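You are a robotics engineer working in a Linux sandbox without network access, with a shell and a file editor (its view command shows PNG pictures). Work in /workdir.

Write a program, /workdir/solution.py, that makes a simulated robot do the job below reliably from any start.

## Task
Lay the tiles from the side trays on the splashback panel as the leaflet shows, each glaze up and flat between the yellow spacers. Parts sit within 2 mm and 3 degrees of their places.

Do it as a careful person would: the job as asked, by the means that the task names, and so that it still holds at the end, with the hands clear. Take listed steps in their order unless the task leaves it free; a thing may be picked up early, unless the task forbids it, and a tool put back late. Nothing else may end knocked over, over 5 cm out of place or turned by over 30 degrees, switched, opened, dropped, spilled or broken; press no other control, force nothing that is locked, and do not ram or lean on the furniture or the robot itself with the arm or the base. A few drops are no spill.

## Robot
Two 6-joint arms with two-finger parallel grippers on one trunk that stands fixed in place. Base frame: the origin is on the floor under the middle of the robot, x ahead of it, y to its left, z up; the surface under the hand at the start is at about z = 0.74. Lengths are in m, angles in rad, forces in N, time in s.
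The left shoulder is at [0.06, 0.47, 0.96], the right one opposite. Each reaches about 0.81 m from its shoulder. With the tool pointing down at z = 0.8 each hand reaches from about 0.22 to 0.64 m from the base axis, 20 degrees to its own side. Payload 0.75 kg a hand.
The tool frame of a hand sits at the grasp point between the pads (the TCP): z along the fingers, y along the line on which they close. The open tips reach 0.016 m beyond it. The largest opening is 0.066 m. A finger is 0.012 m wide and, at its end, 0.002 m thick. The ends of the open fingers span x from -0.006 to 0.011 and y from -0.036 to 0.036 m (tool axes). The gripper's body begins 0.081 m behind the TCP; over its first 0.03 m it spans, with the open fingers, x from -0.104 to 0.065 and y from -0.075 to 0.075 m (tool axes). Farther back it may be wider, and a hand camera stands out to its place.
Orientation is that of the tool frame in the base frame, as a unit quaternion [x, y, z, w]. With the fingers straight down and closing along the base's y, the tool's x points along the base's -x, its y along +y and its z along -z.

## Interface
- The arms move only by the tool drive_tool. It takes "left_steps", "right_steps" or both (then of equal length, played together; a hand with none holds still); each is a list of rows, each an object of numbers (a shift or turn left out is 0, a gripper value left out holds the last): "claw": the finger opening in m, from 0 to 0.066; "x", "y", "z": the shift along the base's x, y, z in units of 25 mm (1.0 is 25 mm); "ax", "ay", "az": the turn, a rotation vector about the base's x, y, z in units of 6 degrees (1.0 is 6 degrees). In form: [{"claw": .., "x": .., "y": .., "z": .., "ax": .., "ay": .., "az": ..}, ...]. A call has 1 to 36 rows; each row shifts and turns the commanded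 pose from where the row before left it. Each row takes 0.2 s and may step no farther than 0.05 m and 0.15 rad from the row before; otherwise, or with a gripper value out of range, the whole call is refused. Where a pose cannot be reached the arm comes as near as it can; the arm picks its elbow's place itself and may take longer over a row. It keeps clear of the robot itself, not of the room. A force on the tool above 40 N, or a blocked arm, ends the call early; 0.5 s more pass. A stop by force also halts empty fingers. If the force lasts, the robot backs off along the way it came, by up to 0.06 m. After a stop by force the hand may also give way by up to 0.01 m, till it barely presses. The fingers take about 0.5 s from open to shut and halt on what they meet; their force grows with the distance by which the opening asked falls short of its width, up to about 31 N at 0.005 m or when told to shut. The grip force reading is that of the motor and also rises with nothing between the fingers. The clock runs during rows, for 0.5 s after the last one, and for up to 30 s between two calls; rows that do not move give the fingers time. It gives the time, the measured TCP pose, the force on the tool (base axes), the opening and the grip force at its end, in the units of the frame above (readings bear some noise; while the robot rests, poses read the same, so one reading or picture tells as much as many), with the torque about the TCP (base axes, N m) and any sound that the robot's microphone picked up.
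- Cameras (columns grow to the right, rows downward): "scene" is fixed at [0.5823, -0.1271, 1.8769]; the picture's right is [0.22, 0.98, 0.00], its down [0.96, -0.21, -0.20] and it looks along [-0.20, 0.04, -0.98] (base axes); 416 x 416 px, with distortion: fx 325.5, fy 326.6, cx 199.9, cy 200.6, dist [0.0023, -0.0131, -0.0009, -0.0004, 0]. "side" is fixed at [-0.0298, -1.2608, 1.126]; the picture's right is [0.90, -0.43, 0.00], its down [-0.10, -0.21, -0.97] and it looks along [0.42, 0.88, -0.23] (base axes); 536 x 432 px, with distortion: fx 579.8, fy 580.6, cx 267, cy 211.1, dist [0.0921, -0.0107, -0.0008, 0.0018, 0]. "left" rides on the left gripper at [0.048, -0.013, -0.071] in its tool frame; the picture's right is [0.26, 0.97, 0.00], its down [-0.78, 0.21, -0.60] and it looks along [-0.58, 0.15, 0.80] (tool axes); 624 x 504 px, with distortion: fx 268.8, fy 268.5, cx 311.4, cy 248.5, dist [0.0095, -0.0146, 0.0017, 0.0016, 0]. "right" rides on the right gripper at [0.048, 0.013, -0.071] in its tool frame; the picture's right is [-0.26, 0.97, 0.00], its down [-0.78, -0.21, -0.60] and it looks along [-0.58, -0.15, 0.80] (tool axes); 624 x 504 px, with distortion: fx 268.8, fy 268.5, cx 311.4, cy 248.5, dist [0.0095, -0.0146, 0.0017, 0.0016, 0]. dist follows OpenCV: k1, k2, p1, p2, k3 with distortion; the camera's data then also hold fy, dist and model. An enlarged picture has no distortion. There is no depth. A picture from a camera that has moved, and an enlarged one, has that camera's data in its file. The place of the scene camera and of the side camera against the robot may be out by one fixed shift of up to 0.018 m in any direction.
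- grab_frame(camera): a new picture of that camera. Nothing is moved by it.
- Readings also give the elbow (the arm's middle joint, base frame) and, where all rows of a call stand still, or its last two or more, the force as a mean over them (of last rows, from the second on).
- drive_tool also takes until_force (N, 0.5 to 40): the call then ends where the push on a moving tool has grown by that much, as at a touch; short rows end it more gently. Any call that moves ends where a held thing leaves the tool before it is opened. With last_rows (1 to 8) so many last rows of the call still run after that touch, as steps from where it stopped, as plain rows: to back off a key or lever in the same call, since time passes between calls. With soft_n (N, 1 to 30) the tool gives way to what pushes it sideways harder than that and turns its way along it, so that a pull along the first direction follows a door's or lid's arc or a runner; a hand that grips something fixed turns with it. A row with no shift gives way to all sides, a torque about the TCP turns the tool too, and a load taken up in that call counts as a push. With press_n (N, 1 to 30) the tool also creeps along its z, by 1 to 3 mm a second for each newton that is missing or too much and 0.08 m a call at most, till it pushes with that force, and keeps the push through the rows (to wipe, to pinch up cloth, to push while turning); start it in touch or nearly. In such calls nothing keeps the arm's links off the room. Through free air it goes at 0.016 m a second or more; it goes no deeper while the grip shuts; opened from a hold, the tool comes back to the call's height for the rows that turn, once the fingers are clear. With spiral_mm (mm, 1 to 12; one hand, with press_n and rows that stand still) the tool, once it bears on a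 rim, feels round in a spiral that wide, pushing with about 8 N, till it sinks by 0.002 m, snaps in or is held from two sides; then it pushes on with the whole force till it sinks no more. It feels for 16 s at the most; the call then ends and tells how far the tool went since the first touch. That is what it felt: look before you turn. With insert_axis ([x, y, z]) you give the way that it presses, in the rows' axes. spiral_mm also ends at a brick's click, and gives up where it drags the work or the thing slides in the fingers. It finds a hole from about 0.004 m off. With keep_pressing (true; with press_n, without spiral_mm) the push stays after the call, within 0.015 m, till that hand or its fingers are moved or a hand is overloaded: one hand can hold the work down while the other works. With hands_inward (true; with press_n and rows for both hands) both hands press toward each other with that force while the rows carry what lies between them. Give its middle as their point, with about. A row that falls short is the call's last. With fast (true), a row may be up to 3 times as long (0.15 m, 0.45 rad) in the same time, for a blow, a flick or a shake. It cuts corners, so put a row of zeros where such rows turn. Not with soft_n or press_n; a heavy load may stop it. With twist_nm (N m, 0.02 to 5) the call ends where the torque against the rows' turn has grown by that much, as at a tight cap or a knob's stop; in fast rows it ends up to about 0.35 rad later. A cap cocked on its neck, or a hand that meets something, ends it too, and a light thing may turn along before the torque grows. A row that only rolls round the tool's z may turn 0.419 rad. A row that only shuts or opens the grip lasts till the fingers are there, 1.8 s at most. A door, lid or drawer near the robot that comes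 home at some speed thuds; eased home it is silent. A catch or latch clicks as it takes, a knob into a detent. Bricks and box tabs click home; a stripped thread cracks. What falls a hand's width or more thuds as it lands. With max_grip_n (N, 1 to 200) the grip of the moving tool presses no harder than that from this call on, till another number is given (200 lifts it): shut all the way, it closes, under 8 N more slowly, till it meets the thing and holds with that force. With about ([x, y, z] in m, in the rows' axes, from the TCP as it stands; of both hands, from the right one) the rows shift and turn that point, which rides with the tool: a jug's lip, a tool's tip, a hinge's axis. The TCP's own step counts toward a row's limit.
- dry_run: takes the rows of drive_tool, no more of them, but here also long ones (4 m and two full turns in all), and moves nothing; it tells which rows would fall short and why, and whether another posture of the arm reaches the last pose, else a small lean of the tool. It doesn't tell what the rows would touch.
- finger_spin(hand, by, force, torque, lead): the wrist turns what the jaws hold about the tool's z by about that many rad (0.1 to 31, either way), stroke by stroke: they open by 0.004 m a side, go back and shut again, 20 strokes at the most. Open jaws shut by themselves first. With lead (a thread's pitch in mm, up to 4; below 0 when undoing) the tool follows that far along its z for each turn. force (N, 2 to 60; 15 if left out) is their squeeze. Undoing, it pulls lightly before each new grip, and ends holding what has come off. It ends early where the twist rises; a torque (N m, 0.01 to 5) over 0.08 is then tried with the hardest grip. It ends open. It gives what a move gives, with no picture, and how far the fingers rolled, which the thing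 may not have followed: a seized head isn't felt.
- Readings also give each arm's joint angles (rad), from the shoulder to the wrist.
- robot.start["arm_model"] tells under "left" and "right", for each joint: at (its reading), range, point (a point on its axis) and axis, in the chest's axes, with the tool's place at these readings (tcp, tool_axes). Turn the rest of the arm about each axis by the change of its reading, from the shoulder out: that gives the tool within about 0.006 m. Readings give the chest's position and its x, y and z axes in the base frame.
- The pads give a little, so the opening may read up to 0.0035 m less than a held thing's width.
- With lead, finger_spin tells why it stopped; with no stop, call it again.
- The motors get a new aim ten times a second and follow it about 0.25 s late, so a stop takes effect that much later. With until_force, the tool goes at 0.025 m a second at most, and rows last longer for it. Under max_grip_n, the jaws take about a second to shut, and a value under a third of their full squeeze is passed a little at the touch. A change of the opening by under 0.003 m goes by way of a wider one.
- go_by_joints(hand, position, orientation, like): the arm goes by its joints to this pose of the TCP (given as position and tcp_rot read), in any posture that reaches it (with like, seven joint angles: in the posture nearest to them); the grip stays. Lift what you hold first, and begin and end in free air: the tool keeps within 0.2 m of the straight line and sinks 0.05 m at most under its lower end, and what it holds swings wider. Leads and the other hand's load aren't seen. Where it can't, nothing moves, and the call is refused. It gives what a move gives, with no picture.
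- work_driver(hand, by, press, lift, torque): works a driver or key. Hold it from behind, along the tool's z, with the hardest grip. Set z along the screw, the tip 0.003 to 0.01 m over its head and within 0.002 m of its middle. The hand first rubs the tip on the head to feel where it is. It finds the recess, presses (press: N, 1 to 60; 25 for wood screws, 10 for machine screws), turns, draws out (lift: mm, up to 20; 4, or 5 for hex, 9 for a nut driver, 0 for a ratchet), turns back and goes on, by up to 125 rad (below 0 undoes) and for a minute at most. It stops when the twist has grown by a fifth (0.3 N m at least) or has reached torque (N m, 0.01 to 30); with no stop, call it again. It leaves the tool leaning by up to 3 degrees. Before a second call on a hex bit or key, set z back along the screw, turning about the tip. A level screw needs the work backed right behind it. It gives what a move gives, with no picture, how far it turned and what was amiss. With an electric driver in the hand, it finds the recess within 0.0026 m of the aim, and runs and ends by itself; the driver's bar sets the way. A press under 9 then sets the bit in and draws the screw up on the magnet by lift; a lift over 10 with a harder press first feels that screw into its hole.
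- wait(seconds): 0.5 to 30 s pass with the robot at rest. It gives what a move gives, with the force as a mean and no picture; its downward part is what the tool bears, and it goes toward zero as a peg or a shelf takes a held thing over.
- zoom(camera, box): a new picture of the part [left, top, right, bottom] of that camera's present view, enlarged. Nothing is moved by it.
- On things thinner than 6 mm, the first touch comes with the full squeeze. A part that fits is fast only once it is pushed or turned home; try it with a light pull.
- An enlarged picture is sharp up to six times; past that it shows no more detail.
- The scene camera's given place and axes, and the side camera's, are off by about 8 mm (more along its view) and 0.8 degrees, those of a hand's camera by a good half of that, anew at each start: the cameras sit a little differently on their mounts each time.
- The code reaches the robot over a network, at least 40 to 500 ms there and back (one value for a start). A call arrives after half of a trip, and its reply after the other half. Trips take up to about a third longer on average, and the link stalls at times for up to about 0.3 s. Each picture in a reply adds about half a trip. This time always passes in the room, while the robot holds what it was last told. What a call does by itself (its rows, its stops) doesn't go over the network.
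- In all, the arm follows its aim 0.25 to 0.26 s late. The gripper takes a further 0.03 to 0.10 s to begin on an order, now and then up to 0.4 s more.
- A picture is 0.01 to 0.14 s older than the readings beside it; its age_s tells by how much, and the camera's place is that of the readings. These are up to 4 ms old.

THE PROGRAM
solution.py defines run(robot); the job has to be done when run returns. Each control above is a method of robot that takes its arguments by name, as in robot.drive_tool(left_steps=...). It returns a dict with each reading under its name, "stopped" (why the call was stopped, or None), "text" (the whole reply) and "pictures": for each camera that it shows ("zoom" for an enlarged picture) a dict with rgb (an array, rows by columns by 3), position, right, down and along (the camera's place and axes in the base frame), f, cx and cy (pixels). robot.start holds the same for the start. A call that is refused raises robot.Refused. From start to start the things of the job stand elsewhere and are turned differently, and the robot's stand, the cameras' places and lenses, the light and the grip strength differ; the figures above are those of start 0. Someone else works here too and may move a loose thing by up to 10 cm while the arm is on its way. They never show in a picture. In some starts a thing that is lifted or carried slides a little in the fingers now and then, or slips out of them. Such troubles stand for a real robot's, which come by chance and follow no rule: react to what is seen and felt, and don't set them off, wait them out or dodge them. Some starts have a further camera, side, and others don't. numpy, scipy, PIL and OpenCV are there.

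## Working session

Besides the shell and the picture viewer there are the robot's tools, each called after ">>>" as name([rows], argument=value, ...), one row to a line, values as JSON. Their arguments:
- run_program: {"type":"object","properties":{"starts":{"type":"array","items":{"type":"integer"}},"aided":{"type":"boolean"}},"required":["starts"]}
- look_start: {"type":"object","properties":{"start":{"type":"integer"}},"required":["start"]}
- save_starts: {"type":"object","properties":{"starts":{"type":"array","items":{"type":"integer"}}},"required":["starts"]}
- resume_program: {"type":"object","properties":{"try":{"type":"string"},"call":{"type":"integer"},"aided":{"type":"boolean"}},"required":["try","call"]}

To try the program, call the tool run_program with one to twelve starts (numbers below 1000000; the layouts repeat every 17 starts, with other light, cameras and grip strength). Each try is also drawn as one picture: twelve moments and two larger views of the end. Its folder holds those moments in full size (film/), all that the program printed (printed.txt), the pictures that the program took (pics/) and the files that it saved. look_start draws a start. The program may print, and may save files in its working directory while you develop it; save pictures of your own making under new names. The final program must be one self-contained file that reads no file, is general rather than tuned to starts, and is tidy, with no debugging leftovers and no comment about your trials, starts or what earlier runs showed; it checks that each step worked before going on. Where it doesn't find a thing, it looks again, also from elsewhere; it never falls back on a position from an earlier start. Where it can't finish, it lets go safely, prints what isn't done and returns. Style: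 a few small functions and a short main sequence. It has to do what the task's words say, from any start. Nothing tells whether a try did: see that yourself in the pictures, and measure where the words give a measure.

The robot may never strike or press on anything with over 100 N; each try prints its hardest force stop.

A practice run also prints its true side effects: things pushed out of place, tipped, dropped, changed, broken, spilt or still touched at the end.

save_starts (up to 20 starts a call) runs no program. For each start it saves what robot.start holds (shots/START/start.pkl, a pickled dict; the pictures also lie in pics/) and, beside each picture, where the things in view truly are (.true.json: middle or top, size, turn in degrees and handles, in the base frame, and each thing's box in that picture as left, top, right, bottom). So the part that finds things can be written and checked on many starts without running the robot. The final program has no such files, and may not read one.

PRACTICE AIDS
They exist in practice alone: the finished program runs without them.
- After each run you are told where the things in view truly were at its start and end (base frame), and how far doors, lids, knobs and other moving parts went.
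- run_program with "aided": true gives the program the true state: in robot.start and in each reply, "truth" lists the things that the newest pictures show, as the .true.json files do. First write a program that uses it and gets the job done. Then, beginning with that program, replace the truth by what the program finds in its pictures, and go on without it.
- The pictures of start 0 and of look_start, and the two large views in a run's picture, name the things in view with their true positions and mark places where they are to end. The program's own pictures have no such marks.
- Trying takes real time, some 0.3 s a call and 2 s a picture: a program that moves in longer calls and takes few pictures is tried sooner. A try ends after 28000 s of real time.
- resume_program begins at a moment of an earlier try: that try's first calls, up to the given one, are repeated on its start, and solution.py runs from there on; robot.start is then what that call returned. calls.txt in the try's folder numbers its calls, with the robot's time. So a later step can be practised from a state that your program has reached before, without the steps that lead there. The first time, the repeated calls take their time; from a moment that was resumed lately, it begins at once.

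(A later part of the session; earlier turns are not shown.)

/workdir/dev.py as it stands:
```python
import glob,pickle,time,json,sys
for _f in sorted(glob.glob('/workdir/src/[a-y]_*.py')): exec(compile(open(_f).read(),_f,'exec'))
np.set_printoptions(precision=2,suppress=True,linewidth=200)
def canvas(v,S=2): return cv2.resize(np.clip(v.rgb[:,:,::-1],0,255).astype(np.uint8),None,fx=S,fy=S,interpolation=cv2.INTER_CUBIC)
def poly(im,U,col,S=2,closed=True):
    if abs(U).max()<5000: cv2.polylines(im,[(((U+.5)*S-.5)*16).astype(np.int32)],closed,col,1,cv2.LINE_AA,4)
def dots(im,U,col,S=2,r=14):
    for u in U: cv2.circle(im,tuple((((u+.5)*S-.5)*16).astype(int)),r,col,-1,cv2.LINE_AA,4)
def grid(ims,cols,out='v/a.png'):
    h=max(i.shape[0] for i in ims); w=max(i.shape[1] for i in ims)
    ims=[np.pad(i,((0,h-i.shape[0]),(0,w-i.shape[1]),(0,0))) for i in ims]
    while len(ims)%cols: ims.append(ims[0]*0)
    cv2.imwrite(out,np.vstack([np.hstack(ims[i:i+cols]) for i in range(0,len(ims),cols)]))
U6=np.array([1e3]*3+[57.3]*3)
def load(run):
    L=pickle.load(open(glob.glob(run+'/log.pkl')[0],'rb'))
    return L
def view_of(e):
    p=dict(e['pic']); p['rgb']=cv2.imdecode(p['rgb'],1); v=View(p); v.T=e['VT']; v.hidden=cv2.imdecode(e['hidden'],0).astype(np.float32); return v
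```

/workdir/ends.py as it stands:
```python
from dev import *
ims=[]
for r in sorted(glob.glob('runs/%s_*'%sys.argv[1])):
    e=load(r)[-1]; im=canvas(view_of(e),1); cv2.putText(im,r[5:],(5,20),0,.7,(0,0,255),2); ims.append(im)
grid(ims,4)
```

>>> run_program(starts=[106,107,108,110,111,112,113,114,115,116,117,118])

```text
start 106: the program ran to its end; ended at 878 s after 511 calls; force stops 1, the hardest at 40 N; side effects: none; picture: runs/038_start106/film.png
truly, at the start (base frame, m): small black tile middle [0.572, 0.373, 0.749], turned -61.0 degrees; small black tile middle [0.508, 0.34, 0.749], turned -62.0 degrees; small black tile middle [0.444, 0.306, 0.749], turned -63.0 degrees; small blue tile middle [0.539, 0.436, 0.749], turned -65.0 degrees; small blue tile middle [0.475, 0.403, 0.749], turned -63.0 degrees; small blue tile middle [0.412, 0.37, 0.749], turned -62.0 degrees; small white tile middle [0.755, -0.467, 0.749], turned -90.0 degrees; small white tile middle [0.683, -0.468, 0.749], turned -90.0 degrees; small white tile middle [0.612, -0.469, 0.749], turned -91.0 degrees; small white tile middle [0.54, -0.469, 0.749], turned -92.0 degrees; small white tile middle [0.753, -0.395, 0.749], turned -86.0 degrees; small white tile middle [0.681, -0.396, 0.749], turned -90.0 degrees; small white tile middle [0.611, -0.397, 0.749], turned -87.0 degrees; small white tile middle [0.539, -0.398, 0.749], turned -91.0 degrees; small white tile middle [0.752, -0.325, 0.749], turned -88.0 degrees; small white tile middle [0.681, -0.326, 0.749], turned -88.0 degrees
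truly, at the end (base frame, m): small black tile middle [0.496, 0.015, 0.766], turned -90.0 degrees; small black tile middle [0.495, -0.087, 0.766], turned -90.0 degrees; small black tile middle [0.496, -0.19, 0.766], turned -90.0 degrees; small blue tile middle [0.496, -0.035, 0.766], turned -90.0 degrees; small blue tile middle [0.495, 0.068, 0.766], turned -90.0 degrees; small blue tile middle [0.495, -0.139, 0.766], turned -90.0 degrees; small white tile middle [0.547, 0.015, 0.766], turned -90.0 degrees; small white tile middle [0.547, 0.067, 0.766], turned -90.0 degrees; small white tile middle [0.444, 0.015, 0.766], turned -90.0 degrees; small white tile middle [0.444, -0.087, 0.766], turned -90.0 degrees; small white tile middle [0.444, -0.138, 0.766], turned -90.0 degrees; small white tile middle [0.547, -0.087, 0.766], turned -90.0 degrees; small white tile middle [0.547, -0.191, 0.766], turned -90.0 degrees; small white tile middle [0.443, 0.067, 0.766], turned -90.0 degrees; small white tile middle [0.444, -0.191, 0.766], turned -90.0 degrees; small white tile middle [0.547, -0.035, 0.766], turned -90.0 degrees
laid 18

start 107: the program ran to its end; ended at 1206 s after 569 calls; force stops 0; side effects: none; picture: runs/038_start107/film.png
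truly, at the start (base frame, m): small black tile middle [0.613, 0.326, 0.749], turned -75.0 degrees; small black tile middle [0.541, 0.295, 0.749], turned 89.0 degrees; small black tile middle [0.472, 0.292, 0.749], turned -77.0 degrees; small blue tile middle [0.596, 0.395, 0.749], turned -79.0 degrees; small blue tile middle [0.526, 0.379, 0.749], turned -77.0 degrees; small blue tile middle [0.441, 0.365, 0.749], turned -100.0 degrees; small white tile middle [0.713, -0.47, 0.749], turned -83.0 degrees; small white tile middle [0.641, -0.48, 0.749], turned -83.0 degrees; small white tile middle [0.571, -0.491, 0.749], turned -84.0 degrees; small white tile middle [0.499, -0.5, 0.749], turned -85.0 degrees; small white tile middle [0.702, -0.399, 0.749], turned -79.0 degrees; small white tile middle [0.63, -0.41, 0.749], turned -83.0 degrees; small white tile middle [0.561, -0.419, 0.749], turned -80.0 degrees; small white tile middle [0.49, -0.429, 0.749], turned -84.0 degrees; small white tile middle [0.692, -0.33, 0.749], turned -81.0 degrees; small white tile middle [0.621, -0.34, 0.749], turned -81.0 degrees
truly, at the end (base frame, m): small black tile middle [0.496, 0.015, 0.766], turned -90.0 degrees; small black tile middle [0.495, -0.191, 0.766], turned 0.0 degrees; small black tile middle [0.496, -0.087, 0.766], turned -90.0 degrees; small blue tile middle [0.496, -0.035, 0.766], turned -90.0 degrees; small blue tile middle [0.495, 0.068, 0.766], turned -90.0 degrees; small blue tile middle [0.495, -0.138, 0.766], turned -90.0 degrees; small white tile middle [0.547, -0.035, 0.766], turned -90.0 degrees; small white tile middle [0.548, 0.015, 0.766], turned -90.0 degrees; small white tile middle [0.547, -0.191, 0.766], turned -90.0 degrees; small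 white tile middle [0.444, 0.067, 0.766], turned -90.0 degrees; small white tile middle [0.444, 0.015, 0.766], turned -90.0 degrees; small white tile middle [0.547, 0.068, 0.766], turned -90.0 degrees; small white tile middle [0.444, -0.035, 0.766], turned -90.0 degrees; small white tile middle [0.444, -0.138, 0.766], turned -90.0 degrees; small white tile middle [0.547, -0.087, 0.766], turned -90.0 degrees; small white tile middle [0.547, -0.138, 0.766], turned -90.0 degrees
laid 18

start 108: the program ran to its end; ended at 1155 s after 557 calls; force stops 0; side effects: none; picture: runs/038_start108/film.png
truly, at the start (base frame, m): small black tile middle [0.536, 0.349, 0.749], turned -103.0 degrees; small black tile middle [0.467, 0.352, 0.749], turned -19.0 degrees; small black tile middle [0.395, 0.384, 0.749], turned -104.0 degrees; small blue tile middle [0.552, 0.418, 0.749], turned -107.0 degrees; small blue tile middle [0.483, 0.436, 0.749], turned -105.0 degrees; small blue tile middle [0.414, 0.453, 0.749], turned -103.0 degrees; small white tile middle [0.668, -0.404, 0.749], turned -76.0 degrees; small white tile middle [0.598, -0.422, 0.749], turned -77.0 degrees; small white tile middle [0.53, -0.439, 0.749], turned -78.0 degrees; small white tile middle [0.459, -0.456, 0.749], turned -79.0 degrees; small white tile middle [0.65, -0.335, 0.749], turned -73.0 degrees; small white tile middle [0.58, -0.352, 0.749], turned -77.0 degrees; small white tile middle [0.512, -0.369, 0.749], turned -74.0 degrees; small white tile middle [0.442, -0.387, 0.749], turned -78.0 degrees; small white tile middle [0.633, -0.267, 0.749], turned -75.0 degrees; small white tile middle [0.563, -0.284, 0.749], turned -75.0 degrees
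truly, at the end (base frame, m): small black tile middle [0.496, -0.037, 0.766], turned -90.0 degrees; small black tile middle [0.495, 0.065, 0.766], turned -90.0 degrees; small black tile middle [0.495, -0.141, 0.766], turned -180.0 degrees; small blue tile middle [0.496, 0.014, 0.766], turned 180.0 degrees; small blue tile middle [0.496, -0.088, 0.766], turned -90.0 degrees; small blue tile middle [0.495, 0.117, 0.766], turned 180.0 degrees; small white tile middle [0.547, -0.037, 0.766], turned -90.0 degrees; small white tile middle [0.548, 0.014, 0.766], turned 0.0 degrees; small white tile middle [0.445, 0.014, 0.766], turned -90.0 degrees; small white tile middle [0.444, 0.117, 0.766], turned -90.0 degrees; small white tile middle [0.547, -0.088, 0.766], turned -90.0 degrees; small white tile middle [0.547, -0.141, 0.766], turned -90.0 degrees; small white tile middle [0.445, -0.037, 0.766], turned -90.0 degrees; small white tile middle [0.444, -0.141, 0.766], turned -90.0 degrees; small white tile middle [0.547, 0.065, 0.766], turned -90.0 degrees; small white tile middle [0.547, 0.117, 0.766], turned -90.0 degrees
laid 18

start 110: the program ran to its end; ended at 1004 s after 504 calls; force stops 0; side effects: none; picture: runs/038_start110/film.png
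truly, at the start (base frame, m): small black tile middle [0.61, 0.374, 0.749], turned -66.0 degrees; small black tile middle [0.543, 0.346, 0.749], turned -67.0 degrees; small black tile middle [0.466, 0.306, 0.749], turned -97.0 degrees; small blue tile middle [0.582, 0.439, 0.749], turned -70.0 degrees; small blue tile middle [0.515, 0.412, 0.749], turned -68.0 degrees; small blue tile middle [0.45, 0.385, 0.749], turned -67.0 degrees; small white tile middle [0.592, -0.46, 0.749], turned -68.0 degrees; small white tile middle [0.524, -0.488, 0.749], turned -68.0 degrees; small white tile middle [0.46, -0.516, 0.749], turned -70.0 degrees; small white tile middle [0.392, -0.543, 0.749], turned -70.0 degrees; small white tile middle [0.563, -0.394, 0.749], turned -65.0 degrees; small white tile middle [0.496, -0.422, 0.749], turned -69.0 degrees; small white tile middle [0.432, -0.449, 0.749], turned -66.0 degrees; small white tile middle [0.365, -0.477, 0.749], turned -69.0 degrees; small white tile middle [0.536, -0.33, 0.749], turned -67.0 degrees; small white tile middle [0.47, -0.357, 0.749], turned -66.0 degrees
truly, at the end (base frame, m): small black tile middle [0.495, 0.015, 0.766], turned -90.0 degrees; small black tile middle [0.495, -0.087, 0.766], turned -90.0 degrees; small black tile middle [0.495, -0.19, 0.766], turned -90.0 degrees; small blue tile middle [0.496, -0.035, 0.766], turned -90.0 degrees; small blue tile middle [0.495, 0.067, 0.766], turned -90.0 degrees; small blue tile middle [0.496, -0.138, 0.766], turned -90.0 degrees; small white tile middle [0.547, -0.035, 0.766], turned 0.0 degrees; small white tile middle [0.547, 0.067, 0.766], turned -90.0 degrees; small white tile middle [0.444, -0.035, 0.766], turned -90.0 degrees; small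 white tile middle [0.444, 0.067, 0.766], turned 0.0 degrees; small white tile middle [0.548, 0.015, 0.766], turned -90.0 degrees; small white tile middle [0.547, -0.138, 0.766], turned -90.0 degrees; small white tile middle [0.444, 0.015, 0.766], turned 0.0 degrees; small white tile middle [0.444, -0.138, 0.766], turned 0.0 degrees; small white tile middle [0.547, -0.087, 0.766], turned -90.0 degrees; small white tile middle [0.547, -0.191, 0.766], turned -90.0 degrees
laid 18

start 111: the program ran to its end; ended at 1065 s after 545 calls; force stops 0; side effects: none; picture: runs/038_start111/film.png
truly, at the start (base frame, m): small black tile middle [0.507, 0.331, 0.749], turned 94.0 degrees; small black tile middle [0.431, 0.33, 0.749], turned -80.0 degrees; small black tile middle [0.359, 0.318, 0.749], turned -81.0 degrees; small blue tile middle [0.486, 0.423, 0.749], turned 133.0 degrees; small blue tile middle [0.419, 0.401, 0.749], turned -81.0 degrees; small blue tile middle [0.349, 0.389, 0.749], turned -80.0 degrees; small white tile middle [0.636, -0.53, 0.749], turned -104.0 degrees; small white tile middle [0.565, -0.512, 0.749], turned -105.0 degrees; small white tile middle [0.497, -0.496, 0.749], turned -106.0 degrees; small white tile middle [0.426, -0.477, 0.749], turned -107.0 degrees; small white tile middle [0.652, -0.46, 0.749], turned -101.0 degrees; small white tile middle [0.581, -0.443, 0.749], turned -105.0 degrees; small white tile middle [0.514, -0.426, 0.749], turned -102.0 degrees; small white tile middle [0.444, -0.408, 0.749], turned -106.0 degrees; small white tile middle [0.669, -0.392, 0.749], turned -103.0 degrees; small white tile middle [0.608, -0.364, 0.749], turned 82.0 degrees
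truly, at the end (base frame, m): small black tile middle [0.496, -0.087, 0.766], turned 90.0 degrees; small black tile middle [0.496, 0.015, 0.766], turned -90.0 degrees; small black tile middle [0.495, -0.191, 0.766], turned -90.0 degrees; small blue tile middle [0.495, -0.035, 0.766], turned 90.0 degrees; small blue tile middle [0.495, 0.067, 0.766], turned -90.0 degrees; small blue tile middle [0.495, -0.138, 0.766], turned 0.0 degrees; small white tile middle [0.547, -0.087, 0.766], turned -90.0 degrees; small white tile middle [0.547, -0.191, 0.766], turned -90.0 degrees; small white tile middle [0.444, 0.068, 0.766], turned -90.0 degrees; small white tile middle [0.444, -0.191, 0.766], turned -180.0 degrees; small white tile middle [0.547, 0.067, 0.766], turned -90.0 degrees; small white tile middle [0.547, -0.138, 0.766], turned -90.0 degrees; small white tile middle [0.444, -0.035, 0.766], turned -90.0 degrees; small white tile middle [0.444, -0.138, 0.766], turned -180.0 degrees; small white tile middle [0.547, 0.015, 0.766], turned -90.0 degrees; small white tile middle [0.445, 0.015, 0.766], turned 0.0 degrees
laid 18

start 112: the program ran to its end; ended at 1099 s after 575 calls; force stops 2, the hardest at 40 N; side effects: none; picture: runs/038_start112/film.png
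truly, at the start (base frame, m): small black tile middle [0.565, 0.294, 0.749], turned -34.0 degrees; small black tile middle [0.492, 0.338, 0.749], turned -108.0 degrees; small black tile middle [0.423, 0.36, 0.749], turned -109.0 degrees; small blue tile middle [0.582, 0.383, 0.749], turned -111.0 degrees; small blue tile middle [0.514, 0.405, 0.749], turned -109.0 degrees; small blue tile middle [0.447, 0.427, 0.749], turned -107.0 degrees; small white tile middle [0.582, -0.479, 0.749], turned -87.0 degrees; small white tile middle [0.509, -0.484, 0.749], turned -87.0 degrees; small white tile middle [0.439, -0.489, 0.749], turned -88.0 degrees; small white tile middle [0.366, -0.493, 0.749], turned -89.0 degrees; small white tile middle [0.576, -0.408, 0.749], turned -83.0 degrees; small white tile middle [0.503, -0.413, 0.749], turned -87.0 degrees; small white tile middle [0.434, -0.417, 0.749], turned -84.0 degrees; small white tile middle [0.362, -0.422, 0.749], turned -88.0 degrees; small white tile middle [0.585, -0.328, 0.749], turned 144.0 degrees; small white tile middle [0.5, -0.342, 0.749], turned -85.0 degrees
truly, at the end (base frame, m): small black tile middle [0.495, -0.087, 0.766], turned 90.0 degrees; small black tile middle [0.495, 0.016, 0.766], turned -180.0 degrees; small black tile middle [0.496, -0.19, 0.766], turned -90.0 degrees; small blue tile middle [0.495, 0.067, 0.766], turned -90.0 degrees; small blue tile middle [0.496, -0.035, 0.766], turned -90.0 degrees; small blue tile middle [0.495, -0.138, 0.766], turned 180.0 degrees; small white tile middle [0.547, 0.067, 0.766], turned -90.0 degrees; small white tile middle [0.547, -0.087, 0.766], turned -90.0 degrees; small white tile middle [0.444, -0.035, 0.766], turned 180.0 degrees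; small white tile middle [0.444, -0.138, 0.766], turned -180.0 degrees; small white tile middle [0.547, -0.035, 0.766], turned 0.0 degrees; small white tile middle [0.547, -0.191, 0.766], turned -90.0 degrees; small white tile middle [0.444, 0.067, 0.766], turned 1.0 degrees; small white tile middle [0.444, -0.191, 0.766], turned -180.0 degrees; small white tile middle [0.547, 0.016, 0.766], turned 180.0 degrees; small white tile middle [0.547, -0.138, 0.766], turned -90.0 degrees
laid 18

start 113: the program ran to its end; ended at 904 s after 512 calls; force stops 0; side effects: none; picture: runs/038_start113/film.png
truly, at the start (base frame, m): small black tile middle [0.614, 0.365, 0.749], turned -72.0 degrees; small black tile middle [0.544, 0.344, 0.749], turned -73.0 degrees; small black tile middle [0.455, 0.325, 0.749], turned -71.0 degrees; small blue tile middle [0.593, 0.433, 0.749], turned -76.0 degrees; small blue tile middle [0.524, 0.412, 0.749], turned -74.0 degrees; small blue tile middle [0.456, 0.392, 0.749], turned -73.0 degrees; small white tile middle [0.54, -0.502, 0.749], turned -109.0 degrees; small white tile middle [0.471, -0.479, 0.749], turned -110.0 degrees; small white tile middle [0.404, -0.456, 0.749], turned -111.0 degrees; small white tile middle [0.336, -0.432, 0.749], turned -112.0 degrees; small white tile middle [0.562, -0.434, 0.749], turned -106.0 degrees; small white tile middle [0.493, -0.411, 0.749], turned -110.0 degrees; small white tile middle [0.427, -0.388, 0.749], turned -107.0 degrees; small white tile middle [0.359, -0.364, 0.749], turned -111.0 degrees; small white tile middle [0.585, -0.368, 0.749], turned -108.0 degrees; small white tile middle [0.519, -0.327, 0.749], turned -106.0 degrees
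truly, at the end (base frame, m): small black tile middle [0.495, 0.015, 0.766], turned -90.0 degrees; small black tile middle [0.495, -0.087, 0.766], turned -90.0 degrees; small black tile middle [0.495, -0.191, 0.766], turned -90.0 degrees; small blue tile middle [0.495, -0.036, 0.766], turned -90.0 degrees; small blue tile middle [0.496, 0.068, 0.766], turned -90.0 degrees; small blue tile middle [0.496, -0.138, 0.766], turned -90.0 degrees; small white tile middle [0.547, -0.087, 0.766], turned -90.0 degrees; small white tile middle [0.444, -0.035, 0.766], turned -90.0 degrees; small white tile middle [0.444, -0.138, 0.766], turned -180.0 degrees; small white tile middle [0.444, -0.191, 0.766], turned -180.0 degrees; small white tile middle [0.547, 0.068, 0.766], turned -90.0 degrees; small white tile middle [0.547, -0.035, 0.766], turned -90.0 degrees; small white tile middle [0.444, 0.015, 0.766], turned -90.0 degrees; small white tile middle [0.444, -0.087, 0.766], turned -90.0 degrees; small white tile middle [0.547, 0.015, 0.766], turned -90.0 degrees; small white tile middle [0.547, -0.191, 0.766], turned -180.0 degrees
laid 18

start 114: the program ran to its end; ended at 887 s after 493 calls; force stops 0; side effects: none; picture: runs/038_start114/film.png
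truly, at the start (base frame, m): small black tile middle [0.57, 0.319, 0.749], turned -80.0 degrees; small black tile middle [0.498, 0.308, 0.749], turned -81.0 degrees; small black tile middle [0.427, 0.297, 0.749], turned -82.0 degrees; small blue tile middle [0.558, 0.389, 0.749], turned -84.0 degrees; small blue tile middle [0.487, 0.379, 0.749], turned -82.0 degrees; small blue tile middle [0.418, 0.368, 0.749], turned -81.0 degrees; small white tile middle [0.593, -0.481, 0.749], turned 176.0 degrees; small white tile middle [0.504, -0.477, 0.749], turned -81.0 degrees; small white tile middle [0.434, -0.489, 0.749], turned -83.0 degrees; small white tile middle [0.363, -0.5, 0.749], turned -84.0 degrees; small white tile middle [0.563, -0.394, 0.749], turned -78.0 degrees; small white tile middle [0.491, -0.406, 0.749], turned -82.0 degrees; small white tile middle [0.422, -0.418, 0.749], turned -79.0 degrees; small white tile middle [0.351, -0.429, 0.749], turned -83.0 degrees; small white tile middle [0.551, -0.325, 0.749], turned -80.0 degrees; small white tile middle [0.48, -0.337, 0.749], turned -80.0 degrees
truly, at the end (base frame, m): small black tile middle [0.495, 0.015, 0.766], turned -90.0 degrees; small black tile middle [0.496, -0.087, 0.766], turned -89.0 degrees; small black tile middle [0.495, -0.191, 0.766], turned -90.0 degrees; small blue tile middle [0.495, -0.035, 0.766], turned -90.0 degrees; small blue tile middle [0.496, 0.068, 0.766], turned -90.0 degrees; small blue tile middle [0.496, -0.138, 0.766], turned -90.0 degrees; small white tile middle [0.444, -0.191, 0.766], turned 90.0 degrees; small white tile middle [0.547, 0.067, 0.766], turned -90.0 degrees; small white tile middle [0.547, -0.191, 0.766], turned -90.0 degrees;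 small white tile middle [0.444, -0.087, 0.766], turned 0.0 degrees; small white tile middle [0.547, -0.035, 0.766], turned 0.0 degrees; small white tile middle [0.547, -0.138, 0.766], turned -90.0 degrees; small white tile middle [0.444, -0.035, 0.766], turned -90.0 degrees; small white tile middle [0.444, -0.138, 0.766], turned 0.0 degrees; small white tile middle [0.547, 0.015, 0.766], turned 0.0 degrees; small white tile middle [0.547, -0.087, 0.766], turned -90.0 degrees
laid 18

start 115: the program ran to its end; ended at 1061 s after 586 calls; force stops 0; side effects: none; picture: runs/038_start115/film.png
truly, at the start (base frame, m): small black tile middle [0.577, 0.309, 0.749], turned -95.0 degrees; small black tile middle [0.505, 0.317, 0.749], turned -96.0 degrees; small black tile middle [0.433, 0.324, 0.749], turned -96.0 degrees; small blue tile middle [0.584, 0.38, 0.749], turned -99.0 degrees; small blue tile middle [0.512, 0.388, 0.749], turned -97.0 degrees; small blue tile middle [0.442, 0.395, 0.749], turned -95.0 degrees; small white tile middle [0.598, -0.468, 0.749], turned 149.0 degrees; small white tile middle [0.519, -0.476, 0.749], turned -76.0 degrees; small white tile middle [0.451, -0.495, 0.749], turned -77.0 degrees; small white tile middle [0.381, -0.513, 0.749], turned -78.0 degrees; small white tile middle [0.57, -0.388, 0.749], turned -72.0 degrees; small white tile middle [0.5, -0.407, 0.749], turned -76.0 degrees; small white tile middle [0.432, -0.425, 0.749], turned -73.0 degrees; small white tile middle [0.363, -0.444, 0.749], turned -77.0 degrees; small white tile middle [0.552, -0.321, 0.749], turned -74.0 degrees; small white tile middle [0.482, -0.339, 0.749], turned -74.0 degrees
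truly, at the end (base frame, m): small black tile middle [0.496, 0.015, 0.766], turned -90.0 degrees; small black tile middle [0.495, -0.191, 0.766], turned -90.0 degrees; small black tile middle [0.496, -0.087, 0.766], turned -90.0 degrees; small blue tile middle [0.496, -0.035, 0.766], turned -90.0 degrees; small blue tile middle [0.495, 0.067, 0.766], turned -90.0 degrees; small blue tile middle [0.495, -0.138, 0.766], turned -90.0 degrees; small white tile middle [0.547, -0.087, 0.766], turned -180.0 degrees; small white tile middle [0.547, 0.067, 0.766], turned -90.0 degrees; small white tile middle [0.444, 0.015, 0.766], turned 0.0 degrees; small white tile middle [0.445, -0.087, 0.766], turned 0.0 degrees; small white tile middle [0.547, 0.015, 0.766], turned 0.0 degrees; small white tile middle [0.547, -0.138, 0.766], turned -90.0 degrees; small white tile middle [0.444, -0.035, 0.766], turned -90.0 degrees; small white tile middle [0.444, -0.138, 0.766], turned 0.0 degrees; small white tile middle [0.547, -0.035, 0.766], turned 0.0 degrees; small white tile middle [0.546, -0.191, 0.766], turned -90.0 degrees
laid 18

start 116: the program ran to its end; ended at 810 s after 467 calls; force stops 0; side effects: none; picture: runs/038_start116/film.png
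truly, at the start (base frame, m): small black tile middle [0.532, 0.296, 0.749], turned -80.0 degrees; small black tile middle [0.464, 0.273, 0.749], turned -11.0 degrees; small black tile middle [0.389, 0.274, 0.749], turned -81.0 degrees; small blue tile middle [0.52, 0.367, 0.749], turned -84.0 degrees; small blue tile middle [0.449, 0.356, 0.749], turned -82.0 degrees; small blue tile middle [0.38, 0.345, 0.749], turned -80.0 degrees; small white tile middle [0.581, -0.523, 0.749], turned -99.0 degrees; small white tile middle [0.509, -0.512, 0.749], turned -99.0 degrees; small white tile middle [0.439, -0.503, 0.749], turned -100.0 degrees; small white tile middle [0.368, -0.492, 0.749], turned -101.0 degrees; small white tile middle [0.59, -0.451, 0.749], turned -95.0 degrees; small white tile middle [0.518, -0.441, 0.749], turned -99.0 degrees; small white tile middle [0.449, -0.431, 0.749], turned -96.0 degrees; small white tile middle [0.378, -0.421, 0.749], turned -100.0 degrees; small white tile middle [0.6, -0.382, 0.749], turned -97.0 degrees; small white tile middle [0.529, -0.372, 0.749], turned -97.0 degrees
truly, at the end (base frame, m): small black tile middle [0.496, -0.034, 0.766], turned -90.0 degrees; small black tile middle [0.496, -0.241, 0.766], turned -90.0 degrees; small black tile middle [0.496, -0.137, 0.766], turned -90.0 degrees; small blue tile middle [0.495, -0.085, 0.766], turned -90.0 degrees; small blue tile middle [0.496, 0.018, 0.766], turned -90.0 degrees; small blue tile middle [0.496, -0.188, 0.766], turned -90.0 degrees; small white tile middle [0.547, 0.018, 0.766], turned 0.0 degrees; small white tile middle [0.547, -0.241, 0.766], turned -90.0 degrees; small white tile middle [0.444, -0.085, 0.766], turned -180.0 degrees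; small white tile middle [0.444, -0.241, 0.766], turned -180.0 degrees; small white tile middle [0.547, -0.085, 0.766], turned -90.0 degrees; small white tile middle [0.547, -0.188, 0.766], turned -90.0 degrees; small white tile middle [0.444, -0.034, 0.766], turned -90.0 degrees; small white tile middle [0.444, -0.188, 0.766], turned 180.0 degrees; small white tile middle [0.547, -0.034, 0.766], turned 180.0 degrees; small white tile middle [0.547, -0.137, 0.766], turned -90.0 degrees
laid 18

start 117: the program ran to its end; ended at 1198 s after 629 calls; force stops 0; side effects: none; picture: runs/038_start117/film.png
truly, at the start (base frame, m): small black tile middle [0.535, 0.385, 0.749], turned -65.0 degrees; small black tile middle [0.468, 0.356, 0.749], turned -66.0 degrees; small black tile middle [0.402, 0.326, 0.749], turned -67.0 degrees; small blue tile middle [0.505, 0.45, 0.749], turned -69.0 degrees; small blue tile middle [0.439, 0.421, 0.749], turned -67.0 degrees; small blue tile middle [0.375, 0.392, 0.749], turned -65.0 degrees; small white tile middle [0.721, -0.439, 0.749], turned -95.0 degrees; small white tile middle [0.648, -0.433, 0.749], turned -95.0 degrees; small white tile middle [0.578, -0.428, 0.749], turned -97.0 degrees; small white tile middle [0.506, -0.421, 0.749], turned -98.0 degrees; small white tile middle [0.725, -0.367, 0.749], turned -92.0 degrees; small white tile middle [0.653, -0.362, 0.749], turned -96.0 degrees; small white tile middle [0.583, -0.356, 0.749], turned -93.0 degrees; small white tile middle [0.512, -0.35, 0.749], turned -97.0 degrees; small white tile middle [0.731, -0.298, 0.749], turned -94.0 degrees; small white tile middle [0.659, -0.291, 0.749], turned -94.0 degrees
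truly, at the end (base frame, m): small black tile middle [0.496, -0.037, 0.766], turned -90.0 degrees; small black tile middle [0.495, 0.065, 0.766], turned -90.0 degrees; small black tile middle [0.496, -0.141, 0.766], turned -90.0 degrees; small blue tile middle [0.496, 0.014, 0.766], turned 0.0 degrees; small blue tile middle [0.496, -0.088, 0.766], turned 0.0 degrees; small blue tile middle [0.495, 0.117, 0.766], turned 0.0 degrees; small white tile middle [0.444, 0.014, 0.766], turned -90.0 degrees; small white tile middle [0.547, -0.088, 0.766], turned -90.0 degrees; small white tile middle [0.547, 0.117, 0.766], turned -90.0 degrees; small white tile middle [0.444, 0.065, 0.766], turned -90.0 degrees; small white tile middle [0.547, -0.037, 0.766], turned -90.0 degrees; small white tile middle [0.444, 0.117, 0.766], turned -90.0 degrees; small white tile middle [0.547, -0.14, 0.766], turned -90.0 degrees; small white tile middle [0.444, -0.088, 0.766], turned 180.0 degrees; small white tile middle [0.444, -0.141, 0.766], turned -90.0 degrees; small white tile middle [0.547, 0.014, 0.766], turned -90.0 degrees
laid 18

start 118: the program ran to its end; ended at 975 s after 543 calls; force stops 0; side effects: none; picture: runs/038_start118/film.png
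truly, at the start (base frame, m): small black tile middle [0.623, 0.389, 0.749], turned -73.0 degrees; small black tile middle [0.553, 0.37, 0.749], turned -74.0 degrees; small black tile middle [0.483, 0.35, 0.749], turned -75.0 degrees; small blue tile middle [0.603, 0.458, 0.749], turned -77.0 degrees; small blue tile middle [0.533, 0.439, 0.749], turned -75.0 degrees; small blue tile middle [0.466, 0.419, 0.749], turned -74.0 degrees; small white tile middle [0.644, -0.508, 0.749], turned -125.0 degrees; small white tile middle [0.582, -0.473, 0.749], turned -111.0 degrees; small white tile middle [0.516, -0.448, 0.749], turned -113.0 degrees; small white tile middle [0.449, -0.421, 0.749], turned -114.0 degrees; small white tile middle [0.675, -0.431, 0.749], turned -108.0 degrees; small white tile middle [0.607, -0.405, 0.749], turned -112.0 degrees; small white tile middle [0.542, -0.38, 0.749], turned -109.0 degrees; small white tile middle [0.474, -0.355, 0.749], turned -113.0 degrees; small white tile middle [0.699, -0.366, 0.749], turned -110.0 degrees; small white tile middle [0.633, -0.34, 0.749], turned -110.0 degrees
truly, at the end (base frame, m): small black tile middle [0.496, -0.037, 0.766], turned -90.0 degrees; small black tile middle [0.496, 0.065, 0.766], turned -90.0 degrees; small black tile middle [0.496, -0.141, 0.766], turned -90.0 degrees; small blue tile middle [0.496, 0.014, 0.766], turned -91.0 degrees; small blue tile middle [0.496, -0.088, 0.766], turned -90.0 degrees; small blue tile middle [0.495, 0.117, 0.766], turned -90.0 degrees; small white tile middle [0.547, -0.141, 0.766], turned 180.0 degrees; small white tile middle [0.444, -0.037, 0.766], turned -90.0 degrees; small white tile middle [0.444, 0.065, 0.766], turned -90.0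 degrees; small white tile middle [0.444, 0.117, 0.766], turned -90.0 degrees; small white tile middle [0.547, 0.014, 0.766], turned -90.0 degrees; small white tile middle [0.547, 0.065, 0.766], turned -90.0 degrees; small white tile middle [0.444, -0.088, 0.766], turned -90.0 degrees; small white tile middle [0.444, -0.141, 0.766], turned -90.0 degrees; small white tile middle [0.547, -0.037, 0.766], turned -90.0 degrees; small white tile middle [0.547, -0.088, 0.766], turned -90.0 degrees
laid 18
```

```bash
cd /workdir; python3 ends.py 038; for r in runs/038_*; do echo "== $r"; grep -i -E "trouble|stroke|sidestep|turn_over|search" $r/notes.txt | cut -c1-170 | head -20; done; ls runs/038_start106
```

```text
== runs/038_start106
== runs/038_start107
TROUBLE a tile cannot be laid as it is held 150.0
TROUBLE a tile was lost from sight 907.6
== runs/038_start108
TROUBLE a tile is not where it was 719.6
TROUBLE stopped in row 7 (right hand): the held thing left the tool; the commanded pose is now the measured one 802.9
== runs/038_start110
== runs/038_start111
TROUBLE stopped in row 13 (right hand): the held thing left the tool; the commanded pose is now the measured one 90.6
TROUBLE stopped in row 4 (right hand): the held thing left the tool; the commanded pose is now the measured one 974.3
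== runs/038_start112
TROUBLE stopped in row 3 (right hand): the force on the tool passed its limit at 40 N (the readings are from after the stop); the commanded pose is now the measured one 1
TROUBLE a tile is not where it was 610.5
== runs/038_start113
== runs/038_start114
TROUBLE a tile was lost from sight 270.6
== runs/038_start115
TROUBLE stopped in row 4 (right hand): the held thing left the tool; the commanded pose is now the measured one 84.8
TROUBLE stopped in row 3 (right hand): the held thing left the tool; the commanded pose is now the measured one 177.5
TROUBLE stopped in row 4 (left hand): the held thing left the tool; the commanded pose is now the measured one 251.3
TROUBLE a tile was lost from sight 325.2
TROUBLE stopped in row 5 (left hand): the held thing left the tool; the commanded pose is now the measured one 555.6
TROUBLE no black tile can be brought to its place 738.2
== runs/038_start116
== runs/038_start117
TROUBLE a tile slipped out of the fingers 208.6
TROUBLE stopped in row 9 (right hand): the held thing left the tool; the commanded pose is now the measured one 788.7
TROUBLE stopped in row 14 (right hand): the held thing left the tool; the commanded pose is now the measured one 899.4
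TROUBLE a tile slipped out of the fingers 1090.7
== runs/038_start118
calls.txt
film
film.png
lags.pkl
log.pkl
notes.txt
pics
printed.txt
solution.py
```

View /workdir/v/a.png

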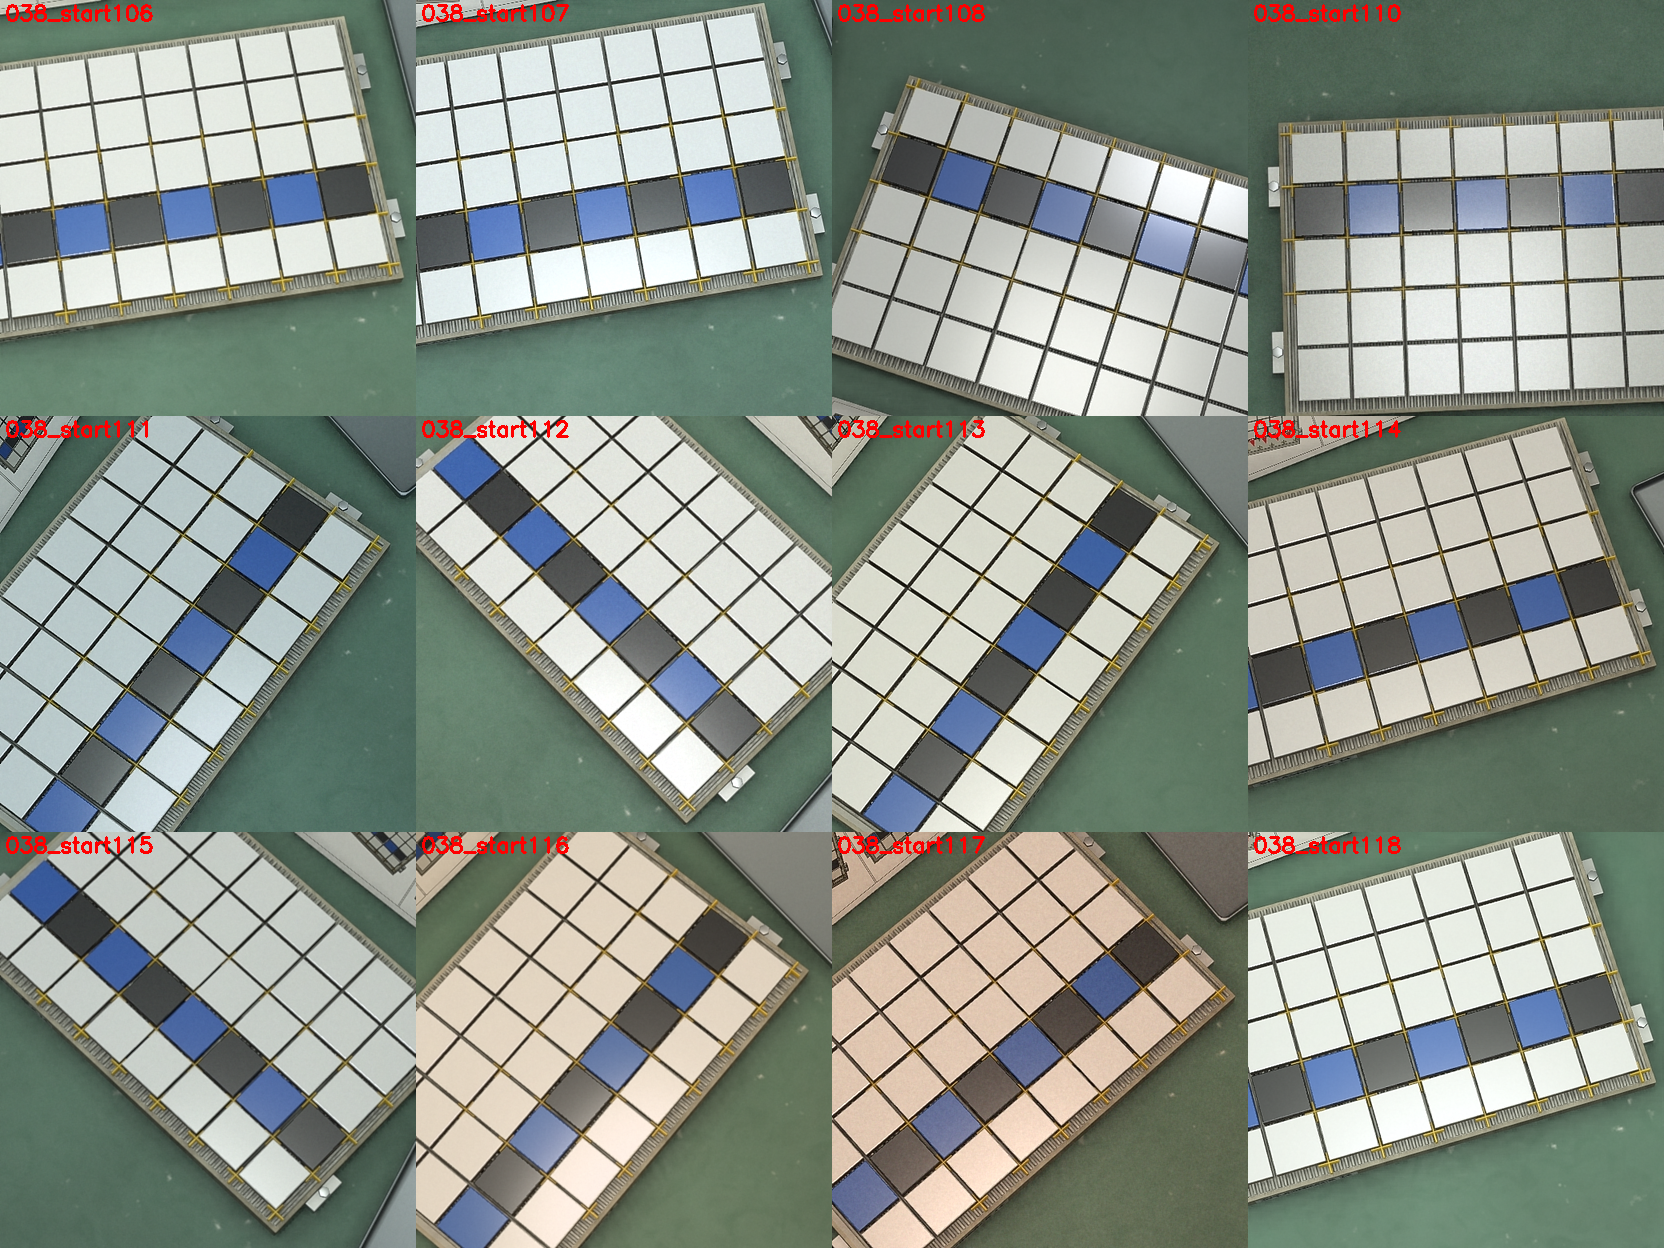

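```bash
cd /workdir; cat ctx.sh; ./ctx.sh 038_115 "no black tile" 30 25 | cut -c1-220
```

```text
#!/bin/bash
# ctx.sh run pattern before after [maxcount]
grep -m${5:-1} -B$3 -A$4 -E "$2" runs/${1/_/_start}/notes.txt | sed -E 's/ +/ /g; s/\[ /[/g' | cut -c1-175
 spot 0.99 [-1.76 0.29 2.11 0.5 1. -0.09] 0.22
 pick 1.00 [0.12 -0.32 1.86 0.61 0.33 0.2 ] black [35. 45. 37.] [71. 67. 54.] [62. 63. 60.] [-1.1, -1.6, 4.5]
 pick 1.00 [0.38 0.09 -0.12 0.06 0.51 0.02] black [20. 27. 21.] [55. 51. 41.] [54. 55. 51.] [0.1, -1.9, 5.4]
 held 0.98 0.00 [0.07 -0.08 0.06 0.15 0.07 0.04] depth 5.6 0.047
 held 0.92 0.92 [0.25 -0. -0.91 0.05 -3.29 0.04] depth 4.7 0.047
 lay z 28.0 roll 0 panel 0.98 [1. 0.97 158. ] [-2.05 0.31 -1.18 0.08 -3.31 0.45] aside 2.29 above 0.2 [-1.3, -0.6, 3.3] 1.006
 held 0.90 0.90 [0. 0.01 -0.02 0.02 0. -0.04] depth 4.7 0.047
 lay z 12.0 roll 0 panel 0.99 [1. 0.99 122. ] [-1.52 -1.48 -1.25 -0.36 0.26 0.1 ] aside 1.56 above -1.0 [-3.1, -5.0, 3.4] 1.064
 held 0.98 0.00 [0.01 -0. -0.03 0.02 -0. -0.02] depth 4.6 0.047
 lay z 2.9 roll 0 panel 0.99 [1. 0.99 109. ] [0.4 0.77 1.1 0.28 -0.28 -0.19] aside 0.85 above 1.3 [-0.9, -0.7, 3.3] 1.076
 held 0.95 0.00 [0.01 0.04 0.02 0.02 -0.07 -0.04] depth 4.7 0.047
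 lay z 2.9 roll 0 panel 0.97 [1. 0.93 105. ] [-0.4 0.58 0.82 0.21 -0.12 0.13] aside 0.63 above 1.0 [2.3, 1.7, 3.1] 1.077
 laid 0.89 0.92 panel 0.93 [1. 0.86 160. ] [0.08 -0.31 0.1 -0.02 -0.05 0.09] black
MOVE (1, 1) blue left stage [449. 389. -3.] lean 14 back 2 t 668.0
 spot 1.00 [-3.03 0.32 -0.83 0.23 0.49 -2.35] 0.41
 pick 1.00 [0.69 0.3 -0.04 0.25 0.39 0.11] blue [21. 35. 66.] [57. 51. 44.] [58. 79. 126.] [-5.2, 0.1, 4.1]
 pick 1.00 [0.25 0.56 -0.09 0.25 0.03 0. ] blue [15. 27. 52.] [47. 42. 36.] [49. 67. 106.] [3.2, -0.8, 4.8]
 held 0.96 0.00 [0.85 0.1 0.98 0.33 0.11 0.09] depth 5.1 0.047
MOVE (1, 1) blue right direct [362.43 0. 0. ] lean 18 back 1 t 702.4
 spot 1.00 [-0.08 0.62 -0.06 -0.29 -0.14 -0.43] 0.13
 pick 1.00 [0.51 -0.11 -0.46 -0.33 -0.26 0.16] blue [20. 38. 55.] [55. 52. 41.] [53. 71. 109.] [-3.2, -7.5, 4.1]
 pick 1.00 [0.23 -0.01 -0.35 -0.07 -0.1 -0.05] blue [19. 34. 50.] [51. 50. 38.] [54. 72. 106.] [-1.0, -1.8, 3.7]
 held 1.00 0.00 [0.04 -0.05 0.06 0.01 0.07 -0.03] depth 4.3 0.047
 held 1.00 0.00 [-0.02 0.02 0.02 0. -0.01 -0.02] depth 4.3 0.047
 lay z 28.0 roll 0 panel 0.97 [1. 0.95 157. ] [-0.17 0.73 0.4 0.13 -0.18 0.46] aside 0.93 above 0.5 [1.7, 1.9, 4.4] 0.881
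 held 1.00 0.00 [-0.03 0.03 0.02 0.01 0.01 -0.05] depth 4.3 0.047
 lay z 12.0 roll 0 panel 0.95 [1. 0.9 123. ] [0.1 0.14 0.26 0.15 0.13 -0.14] aside 0.20 above 0.4 [1.4, 0.5, 3.9] 0.915
 held 1.00 0.00 [-0.01 0.01 0.05 0. -0.06 -0.01] depth 4.3 0.047
 lay z 2.5 roll 0 panel 0.98 [1. 0.97 97. ] [-0.16 -0.7 -0.87 -0.13 -0.06 -0.14] aside 0.76 above -0.8 [-5.6, -4.8, 3.4] 0.933
 laid 0.99 0.99 panel 0.92 [1. 0.84 153. ] [-0.23 -0.57 -0.06 0.03 -0.12 0.04] blue
TROUBLE no black tile can be brought to its place 738.2
survey 7 bla*0.509,0.311(0.65 0.35 1.03) unshown []
MOVE (1, 0) black left stage [509. 311. -6.] lean 18 back 1 t 746.3
 examine 0 1.00 [-0.19 -0.18 0.12 -0.6 0.57 0.16]
 on panel [86.16 528.91 -16.88 -0.57 0.6 -5.45]
MOVE (1, 0) black left stage [508.79 310.84 -5.84] lean 18 back 1 t 758.3
 spot 1.00 [-0.26 0.12 -0.22 0.03 0.1 -0.01] 0.15
 pick 1.00 [-0.27 -0.15 0.1 -0.43 0.43 -0.03] black [26. 27. 27.] [62. 56. 48.] [58. 60. 57.] [0.8, -0.2, 4.7]
 pick 1.00 [-0.07 -0.41 0.03 -0.05 -0.21 -0.01] black [25. 26. 26.] [60. 53. 45.] [62. 63. 61.] [2.3, -1.2, 5.7]
 held 1.00 0.00 [0.28 0.04 0.26 0.09 -0.01 0.34] depth 5.1 0.047
MOVE (1, 0) black right direct [362.43 0. 0. ] lean 18 back 1 t 782.2
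 spot 1.00 [-1.88 1.28 1.74 0.61 0.9 0.38] 0.13
 pick 0.98 [0.12 -0.15 1.95 0.61 0.29 0.3 ] black [26. 34. 27.] [57. 53. 42.] [50. 51. 48.] [-3.7, -7.0, 4.0]
 pick 0.98 [0.56 -0.15 -0.28 0.45 -0. 0.29] black [21. 29. 22.] [58. 55. 43.] [57. 58. 54.] [0.0, -0.9, 3.6]
 held 0.98 0.00 [-0.07 -0.13 0.08 -0.08 -0.07 -0.07] depth 5.2 0.047
 held 0.98 0.00 [-0.01 0.01 0.04 0. -0.04 -0. ] depth 5.2 0.047
 lay z 28.0 roll 0 panel 0.94 [1. 0.88 128. ] [-0.21 0.47 1.39 0.22 -0.32 0.35] aside 0.62 above 1.6 [0.3, -0.6, 4.9] 0.792
 held 0.98 0.00 [-0. -0.01 -0. 0.02 -0.05 -0.01] depth 5.2 0.047
 lay z 12.0 roll 0 panel 0.96 [1. 0.91 111. ] [-0.61 0.54 0.6 0.29 -0.17 -0.14] aside 0.67 above 0.8 [2.3, 0.6, 3.6] 0.825
 held 0.94 0.00 [0.01 -0.08 0.02 0.02 0.07 -0. ] depth 5.2 0.047
 lay z 3.4 roll 0 panel 0.97 [1. 0.95 77. ] [-0.85 0.09 0.38 0.03 0.23 0.13] aside 0.91 above 0.5 [-2.3, -2.0, 5.0] 0.844
 laid 0.93 0.93 panel 0.90 [1. 0.8 126. ] [0.07 -0.4 0.07 0.01 -0.1 -0.04] black
MOVE (0, 4) white right direct [451.5 -491. -78.01] lean 26 back -0 t 818.7
 spot 1.00 [6.2 -3.5 -0. 0.59 0.34 0.2 ] 0.94
 pick 0.98 [-0.05 0.02 0.61 0.38 0.27 -0.04] white [81. 81. 74.] [60. 53. 42.] [153. 153. 142.] [0.3, 1.0, 5.0]
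 pick 0.99 [0.55 -0.05 -0.36 0.26 -0.38 0.29] white [77. 77. 71.] [57. 50. 40.] [137. 136. 128.] [-4.7, 0.0, 4.9]
```

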